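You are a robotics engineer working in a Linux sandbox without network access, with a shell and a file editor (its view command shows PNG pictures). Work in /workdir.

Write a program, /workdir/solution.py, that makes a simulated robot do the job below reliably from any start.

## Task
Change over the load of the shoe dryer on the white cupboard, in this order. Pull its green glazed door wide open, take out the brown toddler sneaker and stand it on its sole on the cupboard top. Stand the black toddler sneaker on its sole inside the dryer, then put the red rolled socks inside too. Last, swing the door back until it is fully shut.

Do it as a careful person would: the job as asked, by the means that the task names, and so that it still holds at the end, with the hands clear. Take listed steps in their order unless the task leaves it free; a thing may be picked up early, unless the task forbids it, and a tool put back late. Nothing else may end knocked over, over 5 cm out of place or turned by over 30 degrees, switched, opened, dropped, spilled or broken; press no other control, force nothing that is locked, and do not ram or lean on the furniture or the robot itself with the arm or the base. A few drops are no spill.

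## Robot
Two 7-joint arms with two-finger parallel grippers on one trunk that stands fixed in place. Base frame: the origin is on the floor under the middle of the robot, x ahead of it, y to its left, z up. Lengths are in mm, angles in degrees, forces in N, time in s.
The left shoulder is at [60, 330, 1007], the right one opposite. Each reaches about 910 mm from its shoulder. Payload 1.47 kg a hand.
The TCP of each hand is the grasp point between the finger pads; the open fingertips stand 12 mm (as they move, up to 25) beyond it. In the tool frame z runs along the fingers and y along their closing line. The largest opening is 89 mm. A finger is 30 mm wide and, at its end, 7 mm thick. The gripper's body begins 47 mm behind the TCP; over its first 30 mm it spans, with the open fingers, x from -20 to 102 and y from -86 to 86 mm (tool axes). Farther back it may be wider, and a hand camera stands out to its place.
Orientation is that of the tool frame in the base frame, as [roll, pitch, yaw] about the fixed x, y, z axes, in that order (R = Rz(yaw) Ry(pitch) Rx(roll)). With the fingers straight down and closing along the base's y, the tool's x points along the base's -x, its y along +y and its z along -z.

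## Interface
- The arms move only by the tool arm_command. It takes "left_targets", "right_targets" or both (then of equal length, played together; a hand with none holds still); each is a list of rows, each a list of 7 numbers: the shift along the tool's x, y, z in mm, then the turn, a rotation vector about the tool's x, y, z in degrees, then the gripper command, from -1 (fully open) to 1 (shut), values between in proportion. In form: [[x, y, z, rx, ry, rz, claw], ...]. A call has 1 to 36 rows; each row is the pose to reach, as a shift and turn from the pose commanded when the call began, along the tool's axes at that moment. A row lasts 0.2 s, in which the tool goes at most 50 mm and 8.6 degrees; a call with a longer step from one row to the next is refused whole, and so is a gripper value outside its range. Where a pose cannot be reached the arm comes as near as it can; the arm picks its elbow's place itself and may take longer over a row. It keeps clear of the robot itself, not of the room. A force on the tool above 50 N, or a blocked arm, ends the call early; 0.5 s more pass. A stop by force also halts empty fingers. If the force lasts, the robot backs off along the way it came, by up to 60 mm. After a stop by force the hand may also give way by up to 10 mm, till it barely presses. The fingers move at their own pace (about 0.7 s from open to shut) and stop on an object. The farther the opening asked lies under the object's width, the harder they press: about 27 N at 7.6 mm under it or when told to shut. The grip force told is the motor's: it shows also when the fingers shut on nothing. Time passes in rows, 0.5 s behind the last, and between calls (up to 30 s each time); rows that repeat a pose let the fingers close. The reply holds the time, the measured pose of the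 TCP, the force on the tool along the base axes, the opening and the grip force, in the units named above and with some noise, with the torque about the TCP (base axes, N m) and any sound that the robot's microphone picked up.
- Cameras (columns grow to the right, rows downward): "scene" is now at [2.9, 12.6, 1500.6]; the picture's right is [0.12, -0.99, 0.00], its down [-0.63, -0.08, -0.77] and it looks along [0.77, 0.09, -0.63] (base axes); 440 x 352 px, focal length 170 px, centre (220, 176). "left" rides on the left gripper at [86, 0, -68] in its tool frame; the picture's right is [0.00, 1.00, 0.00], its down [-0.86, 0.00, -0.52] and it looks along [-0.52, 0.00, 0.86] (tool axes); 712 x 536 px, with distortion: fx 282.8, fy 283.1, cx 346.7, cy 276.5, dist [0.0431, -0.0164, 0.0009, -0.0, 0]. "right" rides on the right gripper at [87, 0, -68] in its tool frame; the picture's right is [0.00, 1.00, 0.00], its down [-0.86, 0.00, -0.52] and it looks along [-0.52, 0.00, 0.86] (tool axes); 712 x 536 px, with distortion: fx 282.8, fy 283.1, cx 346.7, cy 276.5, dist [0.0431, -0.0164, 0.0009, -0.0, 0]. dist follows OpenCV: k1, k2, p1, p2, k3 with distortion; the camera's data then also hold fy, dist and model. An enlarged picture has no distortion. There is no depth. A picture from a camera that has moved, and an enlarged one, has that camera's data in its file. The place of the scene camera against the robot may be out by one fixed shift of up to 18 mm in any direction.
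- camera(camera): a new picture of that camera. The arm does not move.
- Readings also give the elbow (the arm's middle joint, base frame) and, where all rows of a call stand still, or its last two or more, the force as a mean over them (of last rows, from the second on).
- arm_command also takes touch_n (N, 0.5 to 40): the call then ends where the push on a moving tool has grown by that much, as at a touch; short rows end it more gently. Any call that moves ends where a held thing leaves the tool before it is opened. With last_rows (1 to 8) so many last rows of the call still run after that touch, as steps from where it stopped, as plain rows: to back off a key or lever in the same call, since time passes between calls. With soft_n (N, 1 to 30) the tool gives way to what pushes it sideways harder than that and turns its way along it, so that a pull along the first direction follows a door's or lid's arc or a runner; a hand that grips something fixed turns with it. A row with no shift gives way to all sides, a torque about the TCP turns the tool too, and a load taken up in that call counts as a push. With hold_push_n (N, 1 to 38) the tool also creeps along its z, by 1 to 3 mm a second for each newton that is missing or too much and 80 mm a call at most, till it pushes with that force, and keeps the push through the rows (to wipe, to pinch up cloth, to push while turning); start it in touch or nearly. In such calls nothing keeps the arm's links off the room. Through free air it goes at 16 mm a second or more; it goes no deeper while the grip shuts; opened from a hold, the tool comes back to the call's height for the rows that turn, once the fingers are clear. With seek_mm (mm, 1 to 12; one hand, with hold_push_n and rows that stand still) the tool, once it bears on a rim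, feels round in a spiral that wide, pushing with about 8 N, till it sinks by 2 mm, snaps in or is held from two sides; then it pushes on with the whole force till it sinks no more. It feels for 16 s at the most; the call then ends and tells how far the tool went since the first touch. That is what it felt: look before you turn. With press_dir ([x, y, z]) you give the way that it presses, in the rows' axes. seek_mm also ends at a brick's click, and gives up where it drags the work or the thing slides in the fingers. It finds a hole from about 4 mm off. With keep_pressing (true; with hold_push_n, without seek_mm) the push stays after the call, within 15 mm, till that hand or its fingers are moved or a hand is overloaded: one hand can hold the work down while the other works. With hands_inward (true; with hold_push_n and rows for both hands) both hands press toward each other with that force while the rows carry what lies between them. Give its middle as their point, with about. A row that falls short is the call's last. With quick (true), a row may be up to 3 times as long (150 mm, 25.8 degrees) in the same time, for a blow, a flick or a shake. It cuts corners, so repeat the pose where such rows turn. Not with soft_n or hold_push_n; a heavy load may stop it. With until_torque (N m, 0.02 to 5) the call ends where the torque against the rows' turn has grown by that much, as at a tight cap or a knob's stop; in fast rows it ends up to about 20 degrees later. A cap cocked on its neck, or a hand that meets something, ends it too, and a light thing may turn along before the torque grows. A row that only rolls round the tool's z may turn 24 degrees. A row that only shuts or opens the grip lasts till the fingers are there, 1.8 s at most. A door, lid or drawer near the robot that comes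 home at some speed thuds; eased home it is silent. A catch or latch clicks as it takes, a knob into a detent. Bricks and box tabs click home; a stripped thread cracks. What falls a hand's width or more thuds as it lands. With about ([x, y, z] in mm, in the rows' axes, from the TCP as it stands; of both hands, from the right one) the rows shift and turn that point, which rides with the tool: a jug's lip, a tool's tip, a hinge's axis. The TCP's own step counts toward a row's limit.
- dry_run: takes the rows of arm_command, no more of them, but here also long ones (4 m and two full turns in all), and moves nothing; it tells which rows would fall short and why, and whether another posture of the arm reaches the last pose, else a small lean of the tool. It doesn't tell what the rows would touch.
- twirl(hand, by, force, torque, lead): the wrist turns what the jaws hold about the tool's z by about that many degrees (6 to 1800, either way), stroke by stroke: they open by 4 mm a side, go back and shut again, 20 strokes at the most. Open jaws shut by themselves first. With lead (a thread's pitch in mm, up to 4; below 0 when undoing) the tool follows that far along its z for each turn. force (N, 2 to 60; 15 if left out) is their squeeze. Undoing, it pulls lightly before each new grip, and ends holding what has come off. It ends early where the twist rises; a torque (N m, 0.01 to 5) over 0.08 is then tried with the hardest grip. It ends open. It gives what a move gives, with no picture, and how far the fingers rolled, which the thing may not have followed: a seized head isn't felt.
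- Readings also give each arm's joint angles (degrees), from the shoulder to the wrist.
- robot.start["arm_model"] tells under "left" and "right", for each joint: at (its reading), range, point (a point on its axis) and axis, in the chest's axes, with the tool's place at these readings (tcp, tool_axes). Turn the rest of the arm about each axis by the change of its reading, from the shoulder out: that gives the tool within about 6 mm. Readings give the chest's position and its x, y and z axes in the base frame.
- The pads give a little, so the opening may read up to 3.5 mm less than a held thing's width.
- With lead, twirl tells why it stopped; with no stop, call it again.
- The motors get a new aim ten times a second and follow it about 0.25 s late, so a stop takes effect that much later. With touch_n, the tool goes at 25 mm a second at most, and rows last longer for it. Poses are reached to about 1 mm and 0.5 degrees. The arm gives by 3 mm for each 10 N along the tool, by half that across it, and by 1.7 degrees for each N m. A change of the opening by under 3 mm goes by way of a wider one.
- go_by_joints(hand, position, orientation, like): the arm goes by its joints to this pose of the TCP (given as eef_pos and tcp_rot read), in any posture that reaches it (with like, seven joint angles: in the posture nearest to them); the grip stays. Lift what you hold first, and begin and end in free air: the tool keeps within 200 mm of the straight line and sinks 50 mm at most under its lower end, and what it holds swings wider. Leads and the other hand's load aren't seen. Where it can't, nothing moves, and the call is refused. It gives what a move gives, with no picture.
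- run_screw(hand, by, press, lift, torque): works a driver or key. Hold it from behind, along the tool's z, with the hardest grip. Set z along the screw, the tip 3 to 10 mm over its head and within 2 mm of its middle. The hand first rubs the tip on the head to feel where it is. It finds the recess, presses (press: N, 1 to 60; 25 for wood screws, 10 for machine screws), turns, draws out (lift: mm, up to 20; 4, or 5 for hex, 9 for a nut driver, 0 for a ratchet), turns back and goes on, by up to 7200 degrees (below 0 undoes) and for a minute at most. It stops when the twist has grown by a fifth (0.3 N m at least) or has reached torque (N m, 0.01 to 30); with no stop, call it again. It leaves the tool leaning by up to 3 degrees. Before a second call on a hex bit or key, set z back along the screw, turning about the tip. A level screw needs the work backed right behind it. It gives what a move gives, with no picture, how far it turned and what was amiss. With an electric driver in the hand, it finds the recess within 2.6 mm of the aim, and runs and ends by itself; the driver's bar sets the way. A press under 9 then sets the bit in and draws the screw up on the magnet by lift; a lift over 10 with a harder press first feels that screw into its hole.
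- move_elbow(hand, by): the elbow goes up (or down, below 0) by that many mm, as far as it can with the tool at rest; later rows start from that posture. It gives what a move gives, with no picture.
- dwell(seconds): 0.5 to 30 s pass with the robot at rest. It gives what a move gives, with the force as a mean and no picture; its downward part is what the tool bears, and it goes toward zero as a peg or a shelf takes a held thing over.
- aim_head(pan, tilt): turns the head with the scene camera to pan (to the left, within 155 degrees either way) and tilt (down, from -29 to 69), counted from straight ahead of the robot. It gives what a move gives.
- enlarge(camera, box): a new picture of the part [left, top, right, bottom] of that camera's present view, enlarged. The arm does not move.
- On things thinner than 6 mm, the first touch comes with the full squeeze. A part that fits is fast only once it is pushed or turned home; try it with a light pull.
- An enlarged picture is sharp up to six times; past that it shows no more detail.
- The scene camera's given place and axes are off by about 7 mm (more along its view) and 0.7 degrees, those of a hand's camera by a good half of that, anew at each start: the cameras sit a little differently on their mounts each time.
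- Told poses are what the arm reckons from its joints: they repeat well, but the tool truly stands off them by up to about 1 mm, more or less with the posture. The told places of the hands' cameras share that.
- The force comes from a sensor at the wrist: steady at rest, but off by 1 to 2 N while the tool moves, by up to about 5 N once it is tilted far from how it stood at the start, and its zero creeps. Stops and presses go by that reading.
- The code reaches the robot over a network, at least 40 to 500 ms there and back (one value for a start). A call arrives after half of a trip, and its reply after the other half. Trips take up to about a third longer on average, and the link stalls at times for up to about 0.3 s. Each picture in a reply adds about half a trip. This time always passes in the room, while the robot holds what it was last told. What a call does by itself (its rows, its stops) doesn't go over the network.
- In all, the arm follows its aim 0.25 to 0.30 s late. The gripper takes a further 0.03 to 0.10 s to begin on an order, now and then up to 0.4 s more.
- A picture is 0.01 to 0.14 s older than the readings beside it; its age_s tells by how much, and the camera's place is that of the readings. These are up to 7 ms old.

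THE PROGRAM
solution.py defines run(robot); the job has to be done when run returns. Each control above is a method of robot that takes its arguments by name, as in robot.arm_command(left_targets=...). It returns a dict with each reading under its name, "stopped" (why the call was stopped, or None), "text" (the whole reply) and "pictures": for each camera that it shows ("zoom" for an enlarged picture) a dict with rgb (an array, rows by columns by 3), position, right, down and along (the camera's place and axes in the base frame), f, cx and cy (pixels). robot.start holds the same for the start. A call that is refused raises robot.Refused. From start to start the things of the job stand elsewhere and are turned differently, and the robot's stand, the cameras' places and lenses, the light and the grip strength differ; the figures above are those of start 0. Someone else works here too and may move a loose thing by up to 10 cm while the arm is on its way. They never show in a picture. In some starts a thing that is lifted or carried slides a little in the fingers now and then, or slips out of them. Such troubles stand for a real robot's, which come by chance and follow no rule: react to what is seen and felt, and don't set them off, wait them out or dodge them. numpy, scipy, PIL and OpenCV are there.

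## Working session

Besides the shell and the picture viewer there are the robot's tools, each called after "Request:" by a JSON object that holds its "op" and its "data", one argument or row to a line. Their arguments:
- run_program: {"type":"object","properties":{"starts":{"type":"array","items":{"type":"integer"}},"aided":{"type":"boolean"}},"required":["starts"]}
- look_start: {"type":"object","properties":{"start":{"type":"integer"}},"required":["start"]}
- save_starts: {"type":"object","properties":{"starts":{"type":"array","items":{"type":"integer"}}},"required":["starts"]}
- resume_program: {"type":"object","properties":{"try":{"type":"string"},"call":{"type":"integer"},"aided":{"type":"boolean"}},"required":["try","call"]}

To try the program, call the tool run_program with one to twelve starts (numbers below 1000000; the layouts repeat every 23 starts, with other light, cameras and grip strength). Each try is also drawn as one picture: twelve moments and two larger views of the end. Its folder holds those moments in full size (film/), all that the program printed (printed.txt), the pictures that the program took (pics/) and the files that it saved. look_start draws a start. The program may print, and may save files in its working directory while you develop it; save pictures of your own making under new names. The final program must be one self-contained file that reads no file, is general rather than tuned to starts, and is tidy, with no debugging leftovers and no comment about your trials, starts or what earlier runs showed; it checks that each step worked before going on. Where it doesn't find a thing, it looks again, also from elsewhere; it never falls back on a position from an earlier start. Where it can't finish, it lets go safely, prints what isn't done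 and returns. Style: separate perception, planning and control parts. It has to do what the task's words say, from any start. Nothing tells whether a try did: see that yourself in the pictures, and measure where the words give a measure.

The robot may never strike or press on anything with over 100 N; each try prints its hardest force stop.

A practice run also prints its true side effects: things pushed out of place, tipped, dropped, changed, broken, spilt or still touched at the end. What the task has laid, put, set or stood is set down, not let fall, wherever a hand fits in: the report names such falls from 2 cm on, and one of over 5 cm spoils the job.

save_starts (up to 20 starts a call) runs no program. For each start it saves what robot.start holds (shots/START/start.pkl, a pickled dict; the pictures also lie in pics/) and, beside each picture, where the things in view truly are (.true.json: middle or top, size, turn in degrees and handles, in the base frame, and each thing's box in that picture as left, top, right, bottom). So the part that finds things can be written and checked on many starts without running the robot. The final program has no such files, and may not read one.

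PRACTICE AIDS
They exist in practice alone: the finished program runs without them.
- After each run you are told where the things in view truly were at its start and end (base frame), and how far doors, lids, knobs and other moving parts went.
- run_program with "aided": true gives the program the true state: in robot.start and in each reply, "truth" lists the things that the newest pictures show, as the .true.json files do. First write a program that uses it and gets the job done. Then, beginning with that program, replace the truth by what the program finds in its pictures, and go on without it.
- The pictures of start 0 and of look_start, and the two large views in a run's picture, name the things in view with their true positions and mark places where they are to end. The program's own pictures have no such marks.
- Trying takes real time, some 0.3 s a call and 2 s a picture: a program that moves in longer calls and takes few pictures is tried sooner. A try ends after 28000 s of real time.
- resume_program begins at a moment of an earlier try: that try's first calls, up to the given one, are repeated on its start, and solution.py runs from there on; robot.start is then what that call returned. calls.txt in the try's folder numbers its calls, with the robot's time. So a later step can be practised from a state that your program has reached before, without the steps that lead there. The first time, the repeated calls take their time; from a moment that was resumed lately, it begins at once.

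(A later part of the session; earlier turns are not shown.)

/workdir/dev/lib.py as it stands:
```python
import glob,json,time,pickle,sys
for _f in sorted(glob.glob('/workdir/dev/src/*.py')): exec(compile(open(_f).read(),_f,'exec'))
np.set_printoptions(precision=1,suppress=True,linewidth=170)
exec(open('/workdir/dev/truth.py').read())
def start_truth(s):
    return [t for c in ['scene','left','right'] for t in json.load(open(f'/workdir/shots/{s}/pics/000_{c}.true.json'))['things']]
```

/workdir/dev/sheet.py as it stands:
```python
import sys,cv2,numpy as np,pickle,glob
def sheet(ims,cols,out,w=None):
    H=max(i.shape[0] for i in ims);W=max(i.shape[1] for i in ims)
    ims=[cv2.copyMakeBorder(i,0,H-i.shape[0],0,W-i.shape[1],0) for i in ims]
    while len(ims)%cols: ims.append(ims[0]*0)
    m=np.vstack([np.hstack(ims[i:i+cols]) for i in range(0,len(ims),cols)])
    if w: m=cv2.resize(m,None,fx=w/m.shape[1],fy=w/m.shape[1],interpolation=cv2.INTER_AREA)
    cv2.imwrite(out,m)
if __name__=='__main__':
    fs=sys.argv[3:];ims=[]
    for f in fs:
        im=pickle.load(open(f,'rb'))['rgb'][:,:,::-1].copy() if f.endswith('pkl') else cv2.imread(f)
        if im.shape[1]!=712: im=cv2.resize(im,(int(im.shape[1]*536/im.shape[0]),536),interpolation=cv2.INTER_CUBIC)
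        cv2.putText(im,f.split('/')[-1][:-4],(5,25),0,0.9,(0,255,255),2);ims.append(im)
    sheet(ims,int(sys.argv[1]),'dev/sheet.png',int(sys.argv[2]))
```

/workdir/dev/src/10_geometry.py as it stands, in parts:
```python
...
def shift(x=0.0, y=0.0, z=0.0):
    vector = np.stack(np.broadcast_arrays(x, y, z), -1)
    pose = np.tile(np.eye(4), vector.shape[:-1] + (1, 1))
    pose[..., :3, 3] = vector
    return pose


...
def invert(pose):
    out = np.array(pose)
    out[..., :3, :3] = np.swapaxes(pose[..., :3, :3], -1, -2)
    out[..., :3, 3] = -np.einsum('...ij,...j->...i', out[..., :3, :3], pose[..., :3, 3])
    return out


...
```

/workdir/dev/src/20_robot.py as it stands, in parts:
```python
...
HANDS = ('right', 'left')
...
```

View /workdir/dev/sheet.png

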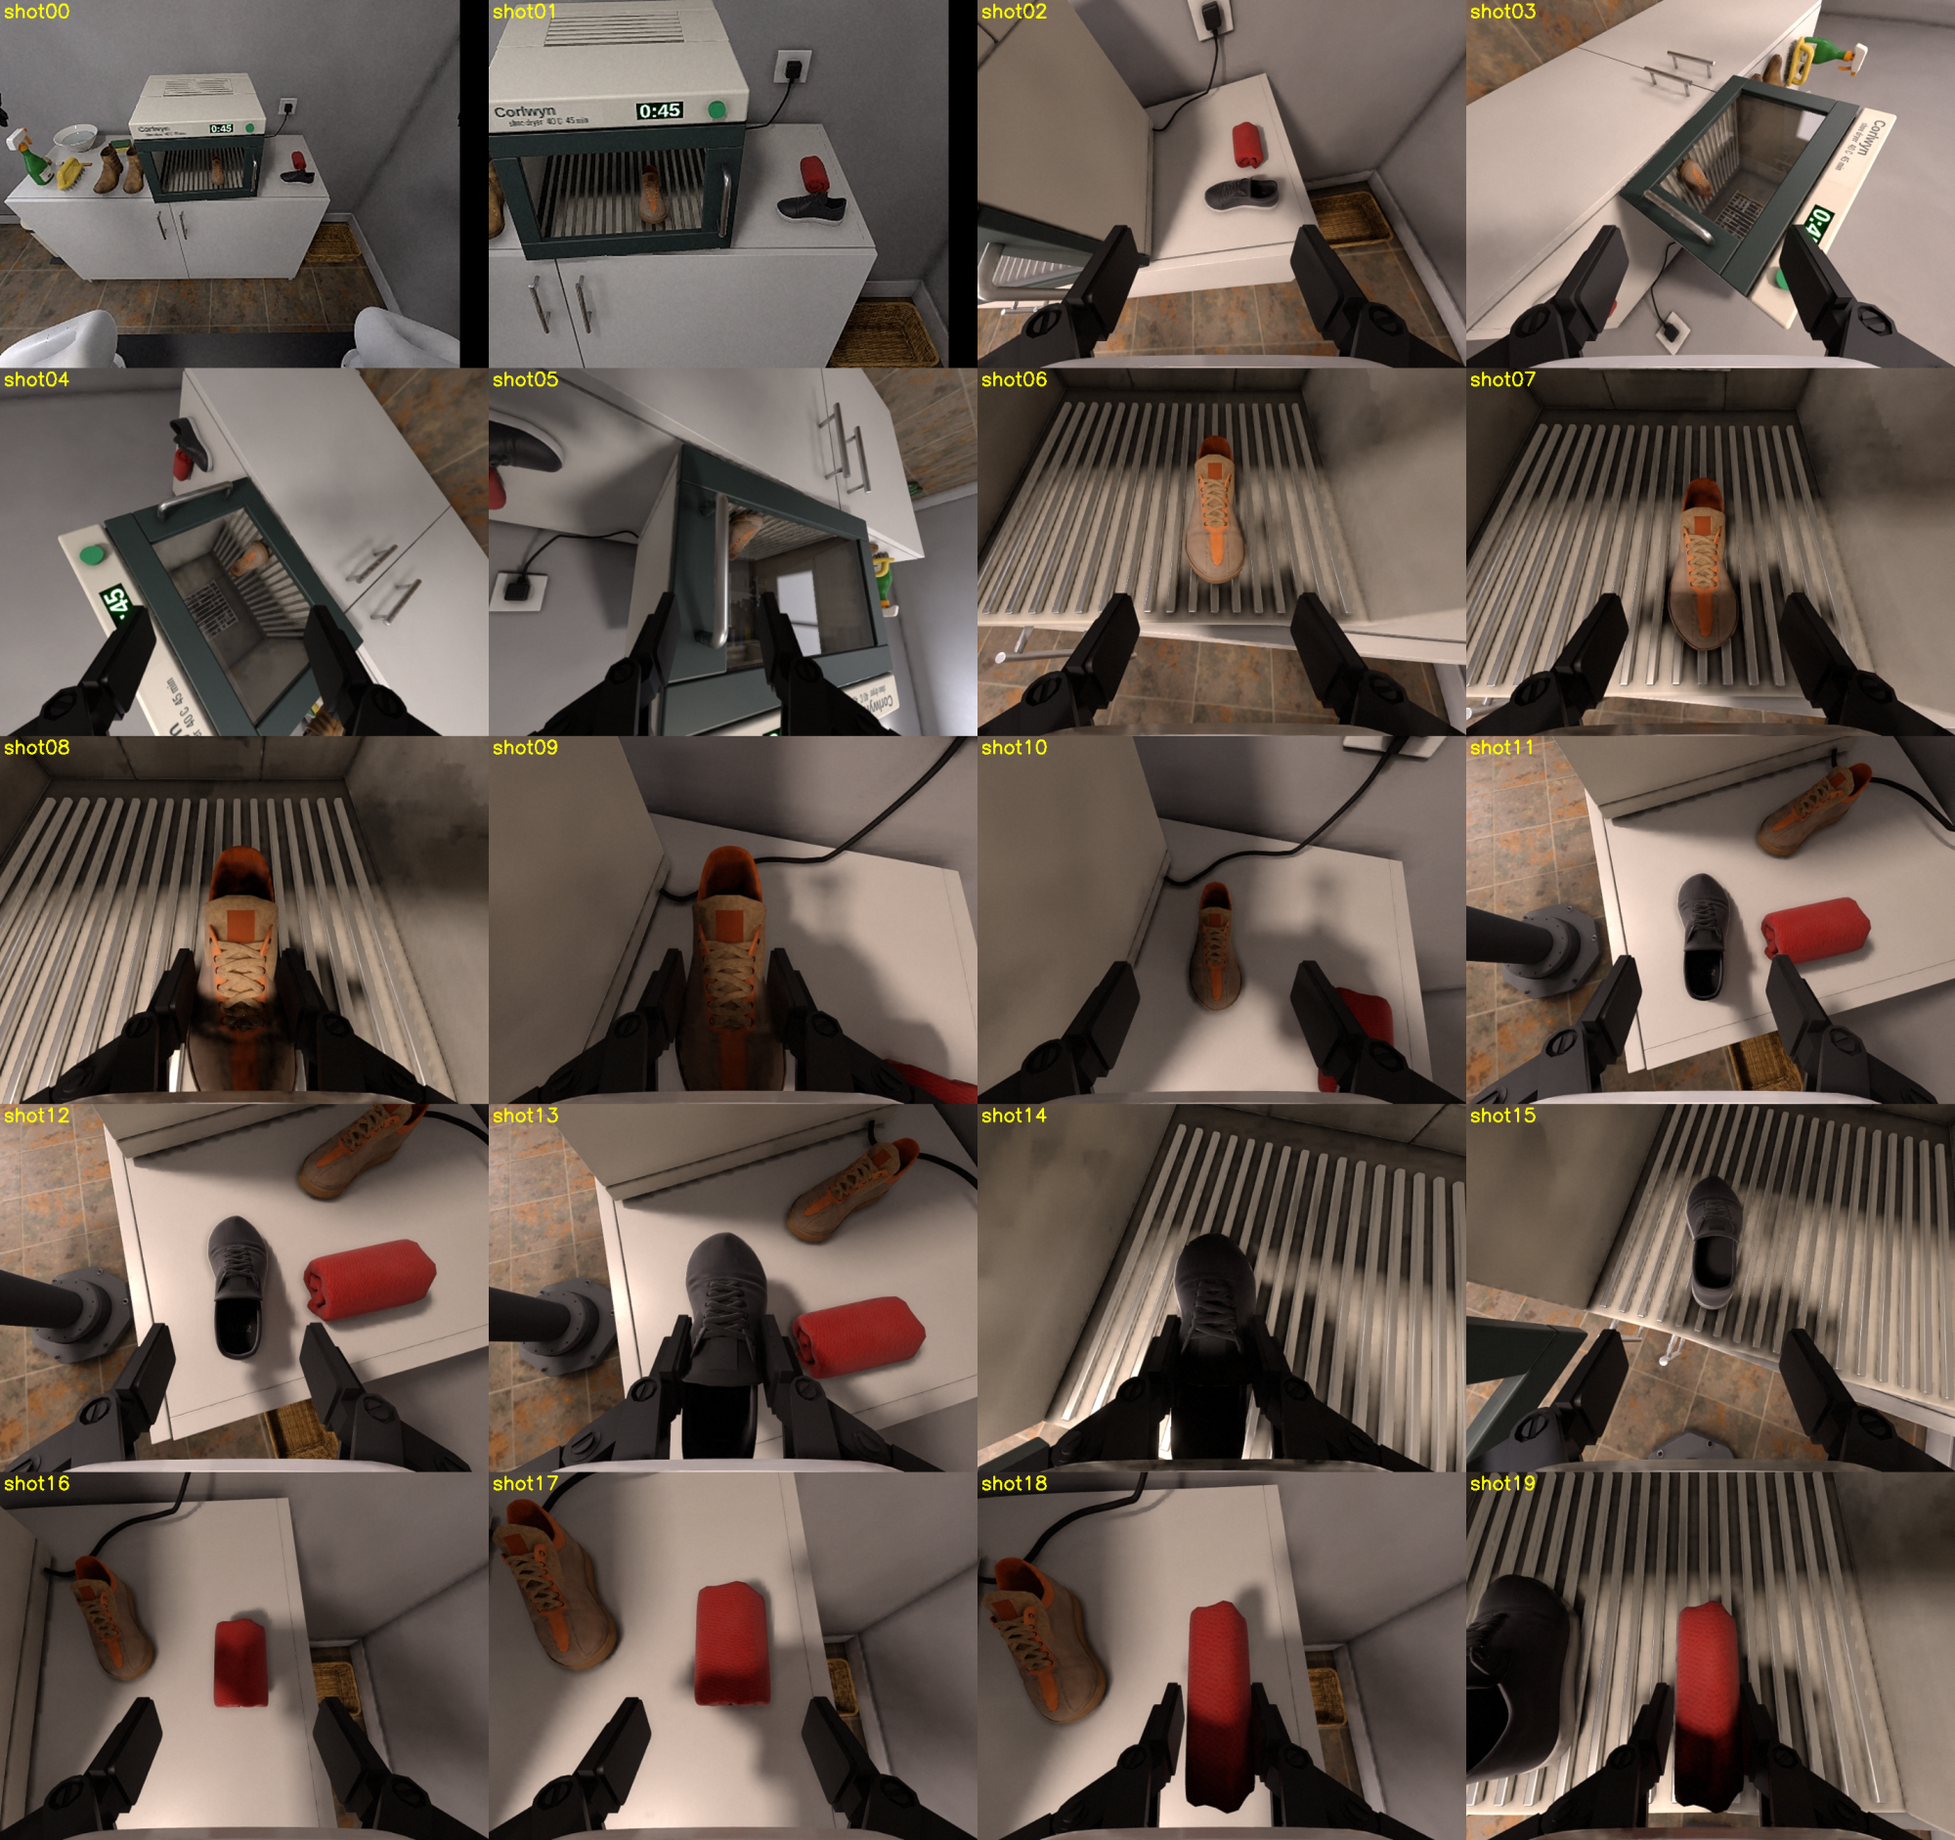

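```bash
cd /workdir; python3 dev/sheet.py 5 2000 $(for s in 1 4 9; do for k in 01 02 05 06 10 11 12 15; do echo runs/011_start$s/shot$k.pkl; done; done) runs/011_start9/shot20.pkl
```

```text
(no output)
```

View /workdir/dev/sheet.png

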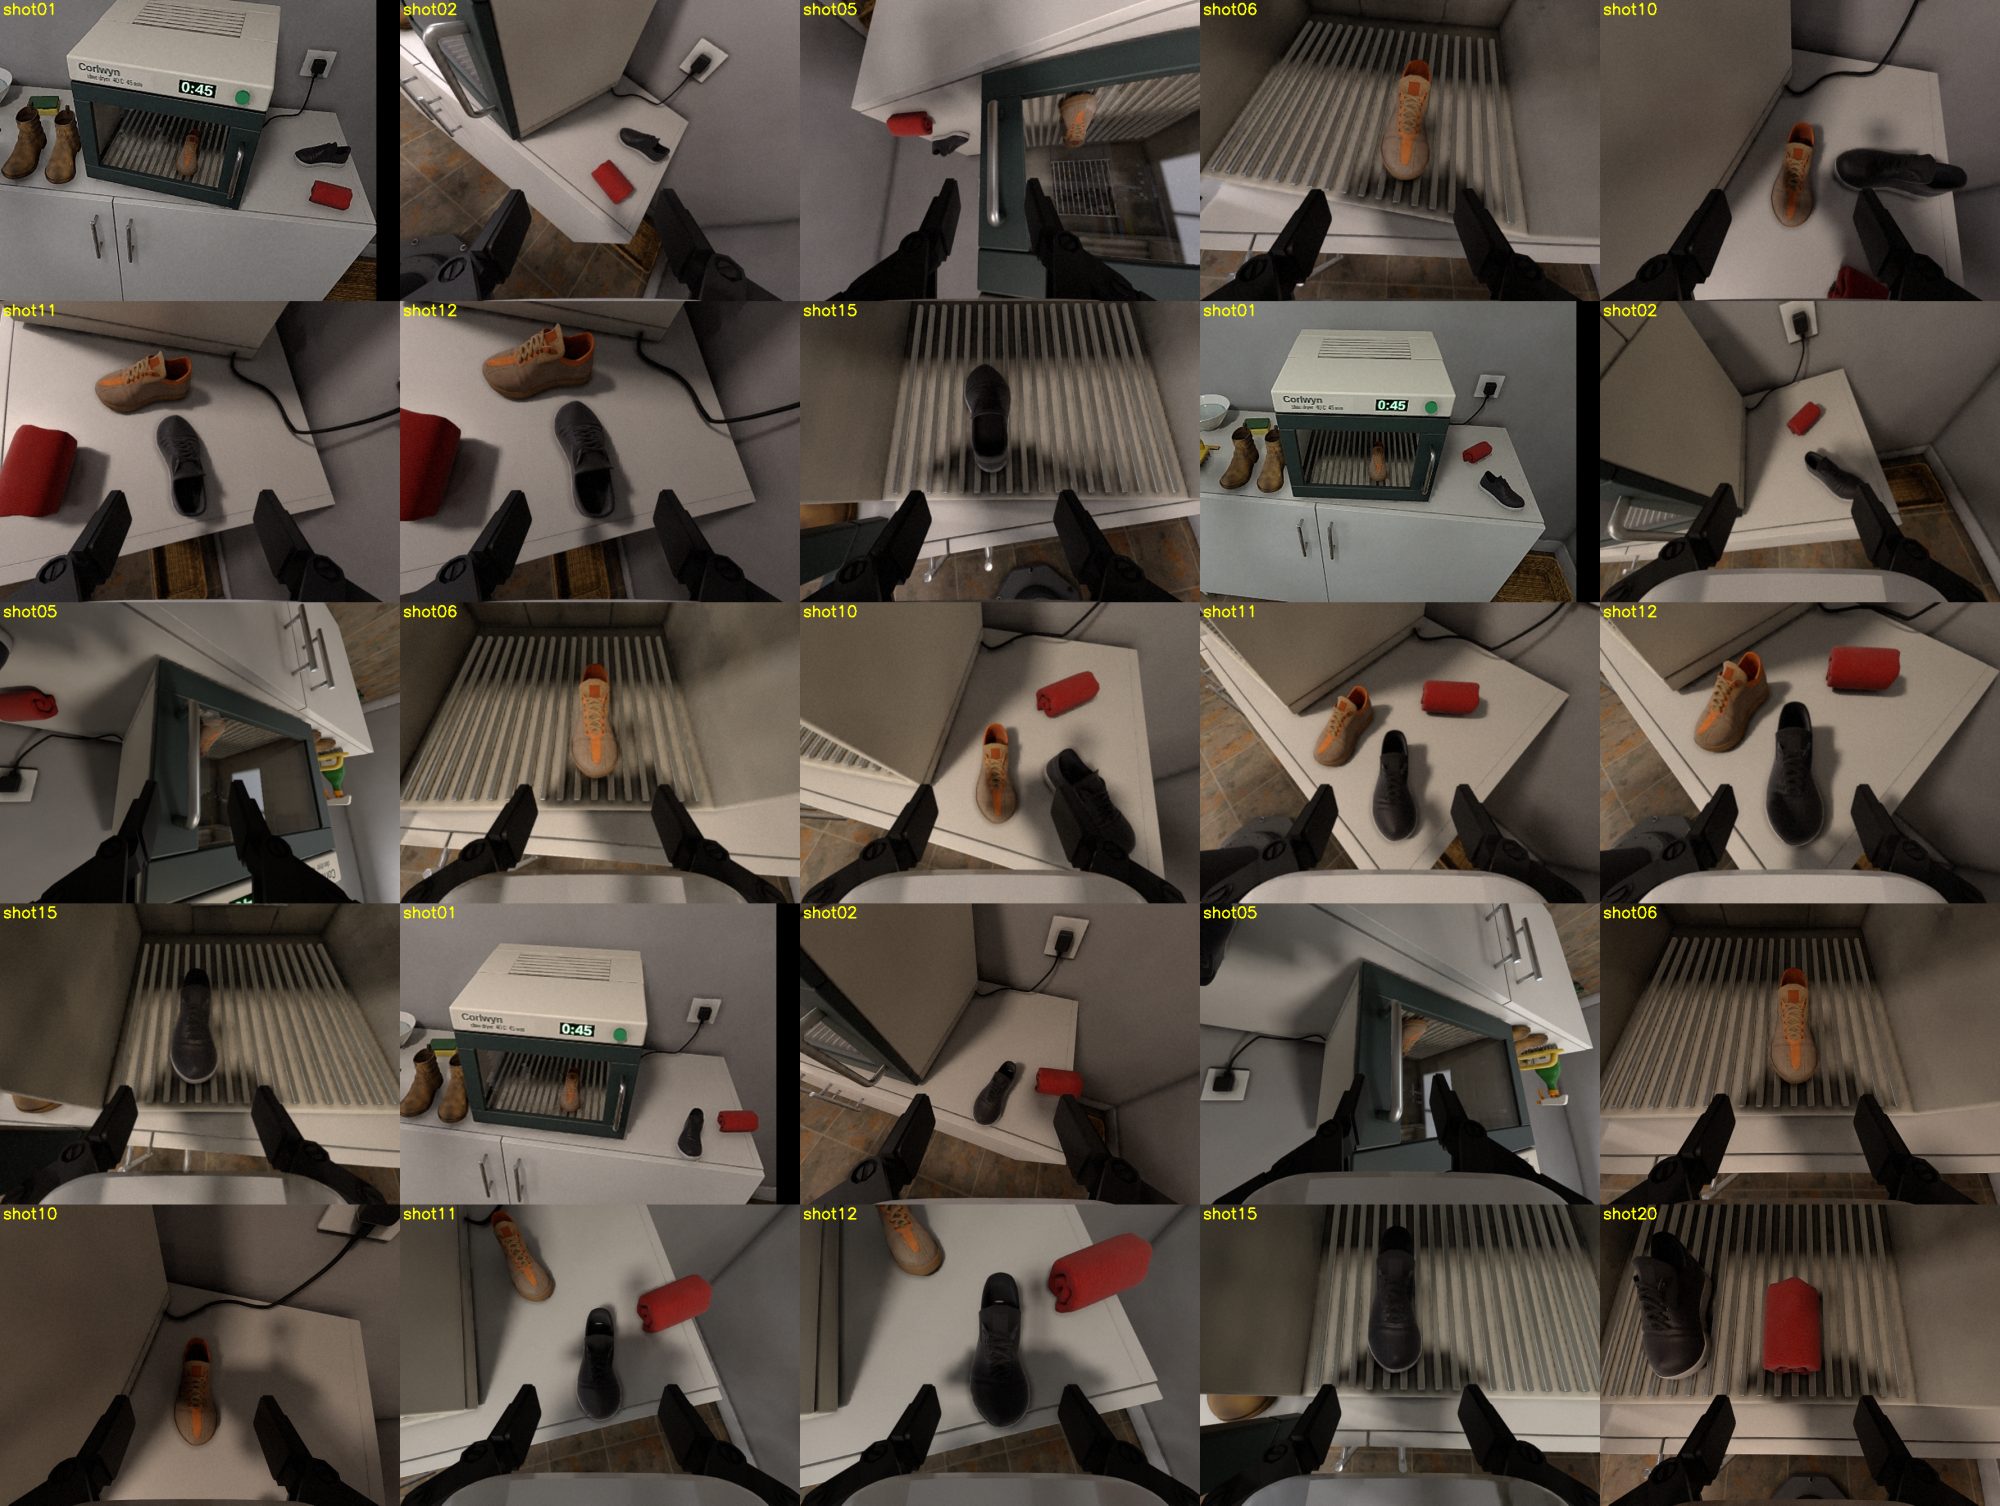

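```bash
cd /workdir/dev; python3 - <<'E'
exec(open('/workdir/dev/lib.py').read())
for s in range(23):
    d=pickle.load(open(f'/workdir/shots/{s}/start.pkl','rb'));o=[]
    for h in HANDS:
        T=shift(*d[h+'_eef_pos']);T[:3,:3]=Rotation.from_euler('xyz',d[h+'_tcp_rot'],degrees=True).as_matrix()
        p=d['pictures'][h];C=shift(*p['position']);C[:3,:3]=np.c_[p['right'],p['down'],p['along']];M=invert(T)@C
        o.append(f"{M[:3,3]} tilt {np.degrees(np.arctan2(-M[0,2],M[2,2])):.1f} side {np.degrees(M[1,2]):.1f} f {p['f']:.0f} c {p['cx']:.0f},{p['cy']:.0f} k {p['dist'][0]:.3f}")
    p=d['pictures']['scene']
    print(s,*o,'scene',np.array(p['position']),p['f'],p['rgb'].shape,d['pictures']['left']['rgb'].shape)
E
```

```text
0 [ 87.    1.1 -67.8] tilt 31.1 side 0.1 f 283 c 347,276 k 0.043 [ 86.6   1.1 -68.2] tilt 31.1 side 0.1 f 283 c 347,276 k 0.043 scene [   2.9   12.6 1500.6] 170.0 (352, 440, 3) (536, 712, 3)
1 [ 86.5  -0.9 -68. ] tilt 31.2 side 0.0 f 283 c 347,276 k 0.043 [ 86.4  -0.9 -68. ] tilt 31.1 side 0.1 f 283 c 347,276 k 0.043 scene [  -4.9   13.9 1487.8] 208.7 (352, 440, 3) (536, 712, 3)
2 [ 85.7   0.6 -68.3] tilt 31.0 side -0.0 f 283 c 347,276 k 0.043 [ 85.6   0.2 -68.4] tilt 31.0 side 0.0 f 283 c 347,276 k 0.043 scene [  -7.9   10.8 1483.3] 196.9 (352, 440, 3) (536, 712, 3)
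3 [ 86.2  -0.9 -68.2] tilt 31.1 side 0.0 f 283 c 347,276 k 0.043 [ 86.2  -0.8 -68.4] tilt 31.1 side 0.0 f 283 c 347,276 k 0.043 scene [  -0.8   -1.1 1492.8] 220.3 (352, 440, 3) (536, 712, 3)
4 [ 87.2  -0.6 -68.1] tilt 31.2 side 0.0 f 283 c 347,276 k 0.043 [ 87.   -1.2 -67.9] tilt 31.2 side 0.1 f 283 c 347,276 k 0.043 scene [  -4.1   11.8 1488.8] 174.7 (352, 440, 3) (536, 712, 3)
5 [ 86.4  -1.  -68.1] tilt 31.1 side -0.0 f 283 c 347,276 k 0.043 [ 86.2  -1.  -68.2] tilt 31.1 side -0.0 f 283 c 347,276 k 0.043 scene [  -6.6   26.5 1489.3] 206.3 (352, 440, 3) (536, 712, 3)
6 [ 86.3  -0.8 -68.2] tilt 31.1 side 0.0 f 283 c 347,276 k 0.043 [ 85.9  -0.6 -68.3] tilt 31.1 side 0.1 f 283 c 347,276 k 0.043 scene [  -8.9   -2.2 1481.2] 172.8 (352, 440, 3) (536, 712, 3)
7 [ 87.   -1.  -68.3] tilt 31.1 side -0.0 f 283 c 347,276 k 0.043 [ 87.2  -0.9 -68.3] tilt 31.1 side -0.0 f 283 c 347,276 k 0.043 scene [  -7.2   11.4 1484.3] 166.3 (352, 440, 3) (536, 712, 3)
8 [ 86.   -0.8 -68.2] tilt 31.1 side -0.0 f 283 c 347,276 k 0.043 [ 85.9  -0.6 -68.1] tilt 31.0 side -0.0 f 283 c 347,276 k 0.043 scene [  -3.9    5.4 1488.1] 225.1 (352, 440, 3) (536, 712, 3)
9 [ 87.   -0.9 -67.9] tilt 31.1 side 0.1 f 283 c 347,276 k 0.043 [ 86.9  -0.8 -68.3] tilt 31.2 side 0.1 f 283 c 347,276 k 0.043 scene [   0.6   16.6 1497.3] 200.1 (352, 440, 3) (536, 712, 3)
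10 [ 86.9  -0.5 -68.1] tilt 31.1 side 0.0 f 283 c 347,276 k 0.043 [ 86.6  -0.8 -68.2] tilt 31.1 side 0.0 f 283 c 347,276 k 0.043 scene [  -7.5   15.9 1484.9] 194.3 (352, 440, 3) (536, 712, 3)
11 [ 85.8   0.2 -68.3] tilt 31.0 side 0.0 f 283 c 347,276 k 0.043 [ 85.6   0.3 -68.4] tilt 31.0 side 0.1 f 283 c 347,276 k 0.043 scene [  -2.5   28.1 1496.5] 164.2 (352, 440, 3) (536, 712, 3)
12 [ 86.9   0.9 -68.2] tilt 31.2 side 0.0 f 283 c 347,276 k 0.043 [ 87.1   0.9 -68.3] tilt 31.1 side 0.0 f 283 c 347,276 k 0.043 scene [  -8.5    5.6 1481.9] 212.2 (352, 440, 3) (536, 712, 3)
13 [ 86.4  -0.8 -68.4] tilt 31.1 side 0.0 f 283 c 347,276 k 0.043 [ 86.1  -0.9 -68.3] tilt 31.1 side 0.0 f 283 c 347,276 k 0.043 scene [  -3.3   23.9 1493.3] 189.8 (352, 440, 3) (536, 712, 3)
14 [ 86.7  -0.7 -67.8] tilt 31.2 side -0.0 f 283 c 347,276 k 0.043 [ 86.2  -0.6 -68.1] tilt 31.2 side -0.1 f 283 c 347,276 k 0.043 scene [ -17.8    4.5 1471.4] 171.6 (352, 440, 3) (536, 712, 3)
15 [ 85.9   0.5 -68.2] tilt 31.1 side 0.1 f 283 c 347,276 k 0.043 [ 85.6   1.  -68.4] tilt 31.1 side 0.0 f 283 c 347,276 k 0.043 scene [  -8.2  -20.5 1485. ] 228.7 (352, 440, 3) (536, 712, 3)
16 [ 86.8   0.8 -68.4] tilt 31.2 side 0.1 f 283 c 347,276 k 0.043 [ 86.5   0.8 -68. ] tilt 31.2 side 0.0 f 283 c 347,276 k 0.043 scene [ -10.4  -15.7 1480.9] 191.2 (352, 440, 3) (536, 712, 3)
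17 [ 86.2   0.8 -68.3] tilt 31.1 side -0.0 f 283 c 347,276 k 0.043 [ 86.2   1.  -68.2] tilt 31.1 side -0.1 f 283 c 347,276 k 0.043 scene [  -8.9   28.2 1486.7] 176.7 (352, 440, 3) (536, 712, 3)
18 [ 85.9   0.6 -68.3] tilt 31.1 side -0.0 f 283 c 347,276 k 0.043 [ 86.1   0.6 -68.3] tilt 31.1 side 0.0 f 283 c 347,276 k 0.043 scene [   0.1   29.8 1502.1] 207.6 (352, 440, 3) (536, 712, 3)
19 [ 85.6  -0.9 -66.1] tilt 31.1 side 0.0 f 283 c 347,276 k 0.043 [ 87.1  -0.7 -68.3] tilt 31.2 side -0.0 f 283 c 347,276 k 0.043 scene [  -2.8   -5.4 1489.8] 192.2 (352, 440, 3) (536, 712, 3)
20 [ 87.3   0.4 -68.1] tilt 31.1 side -0.0 f 283 c 347,276 k 0.043 [ 87.6   0.2 -68.5] tilt 31.1 side -0.0 f 283 c 347,276 k 0.043 scene [  -7.8   -8.  1483. ] 207.2 (352, 440, 3) (536, 712, 3)
21 [ 86.    0.8 -67.9] tilt 31.2 side 0.0 f 283 c 347,276 k 0.043 [ 86.2   0.4 -68. ] tilt 31.2 side 0.1 f 283 c 347,276 k 0.043 scene [   6.7   17.7 1510.3] 171.2 (352, 440, 3) (536, 712, 3)
22 [ 85.8  -0.8 -68.2] tilt 31.2 side -0.1 f 283 c 347,276 k 0.043 [ 85.7  -0.5 -68.5] tilt 31.3 side -0.0 f 283 c 347,276 k 0.043 scene [  -4.5    0.7 1487.1] 208.6 (352, 440, 3) (536, 712, 3)
```

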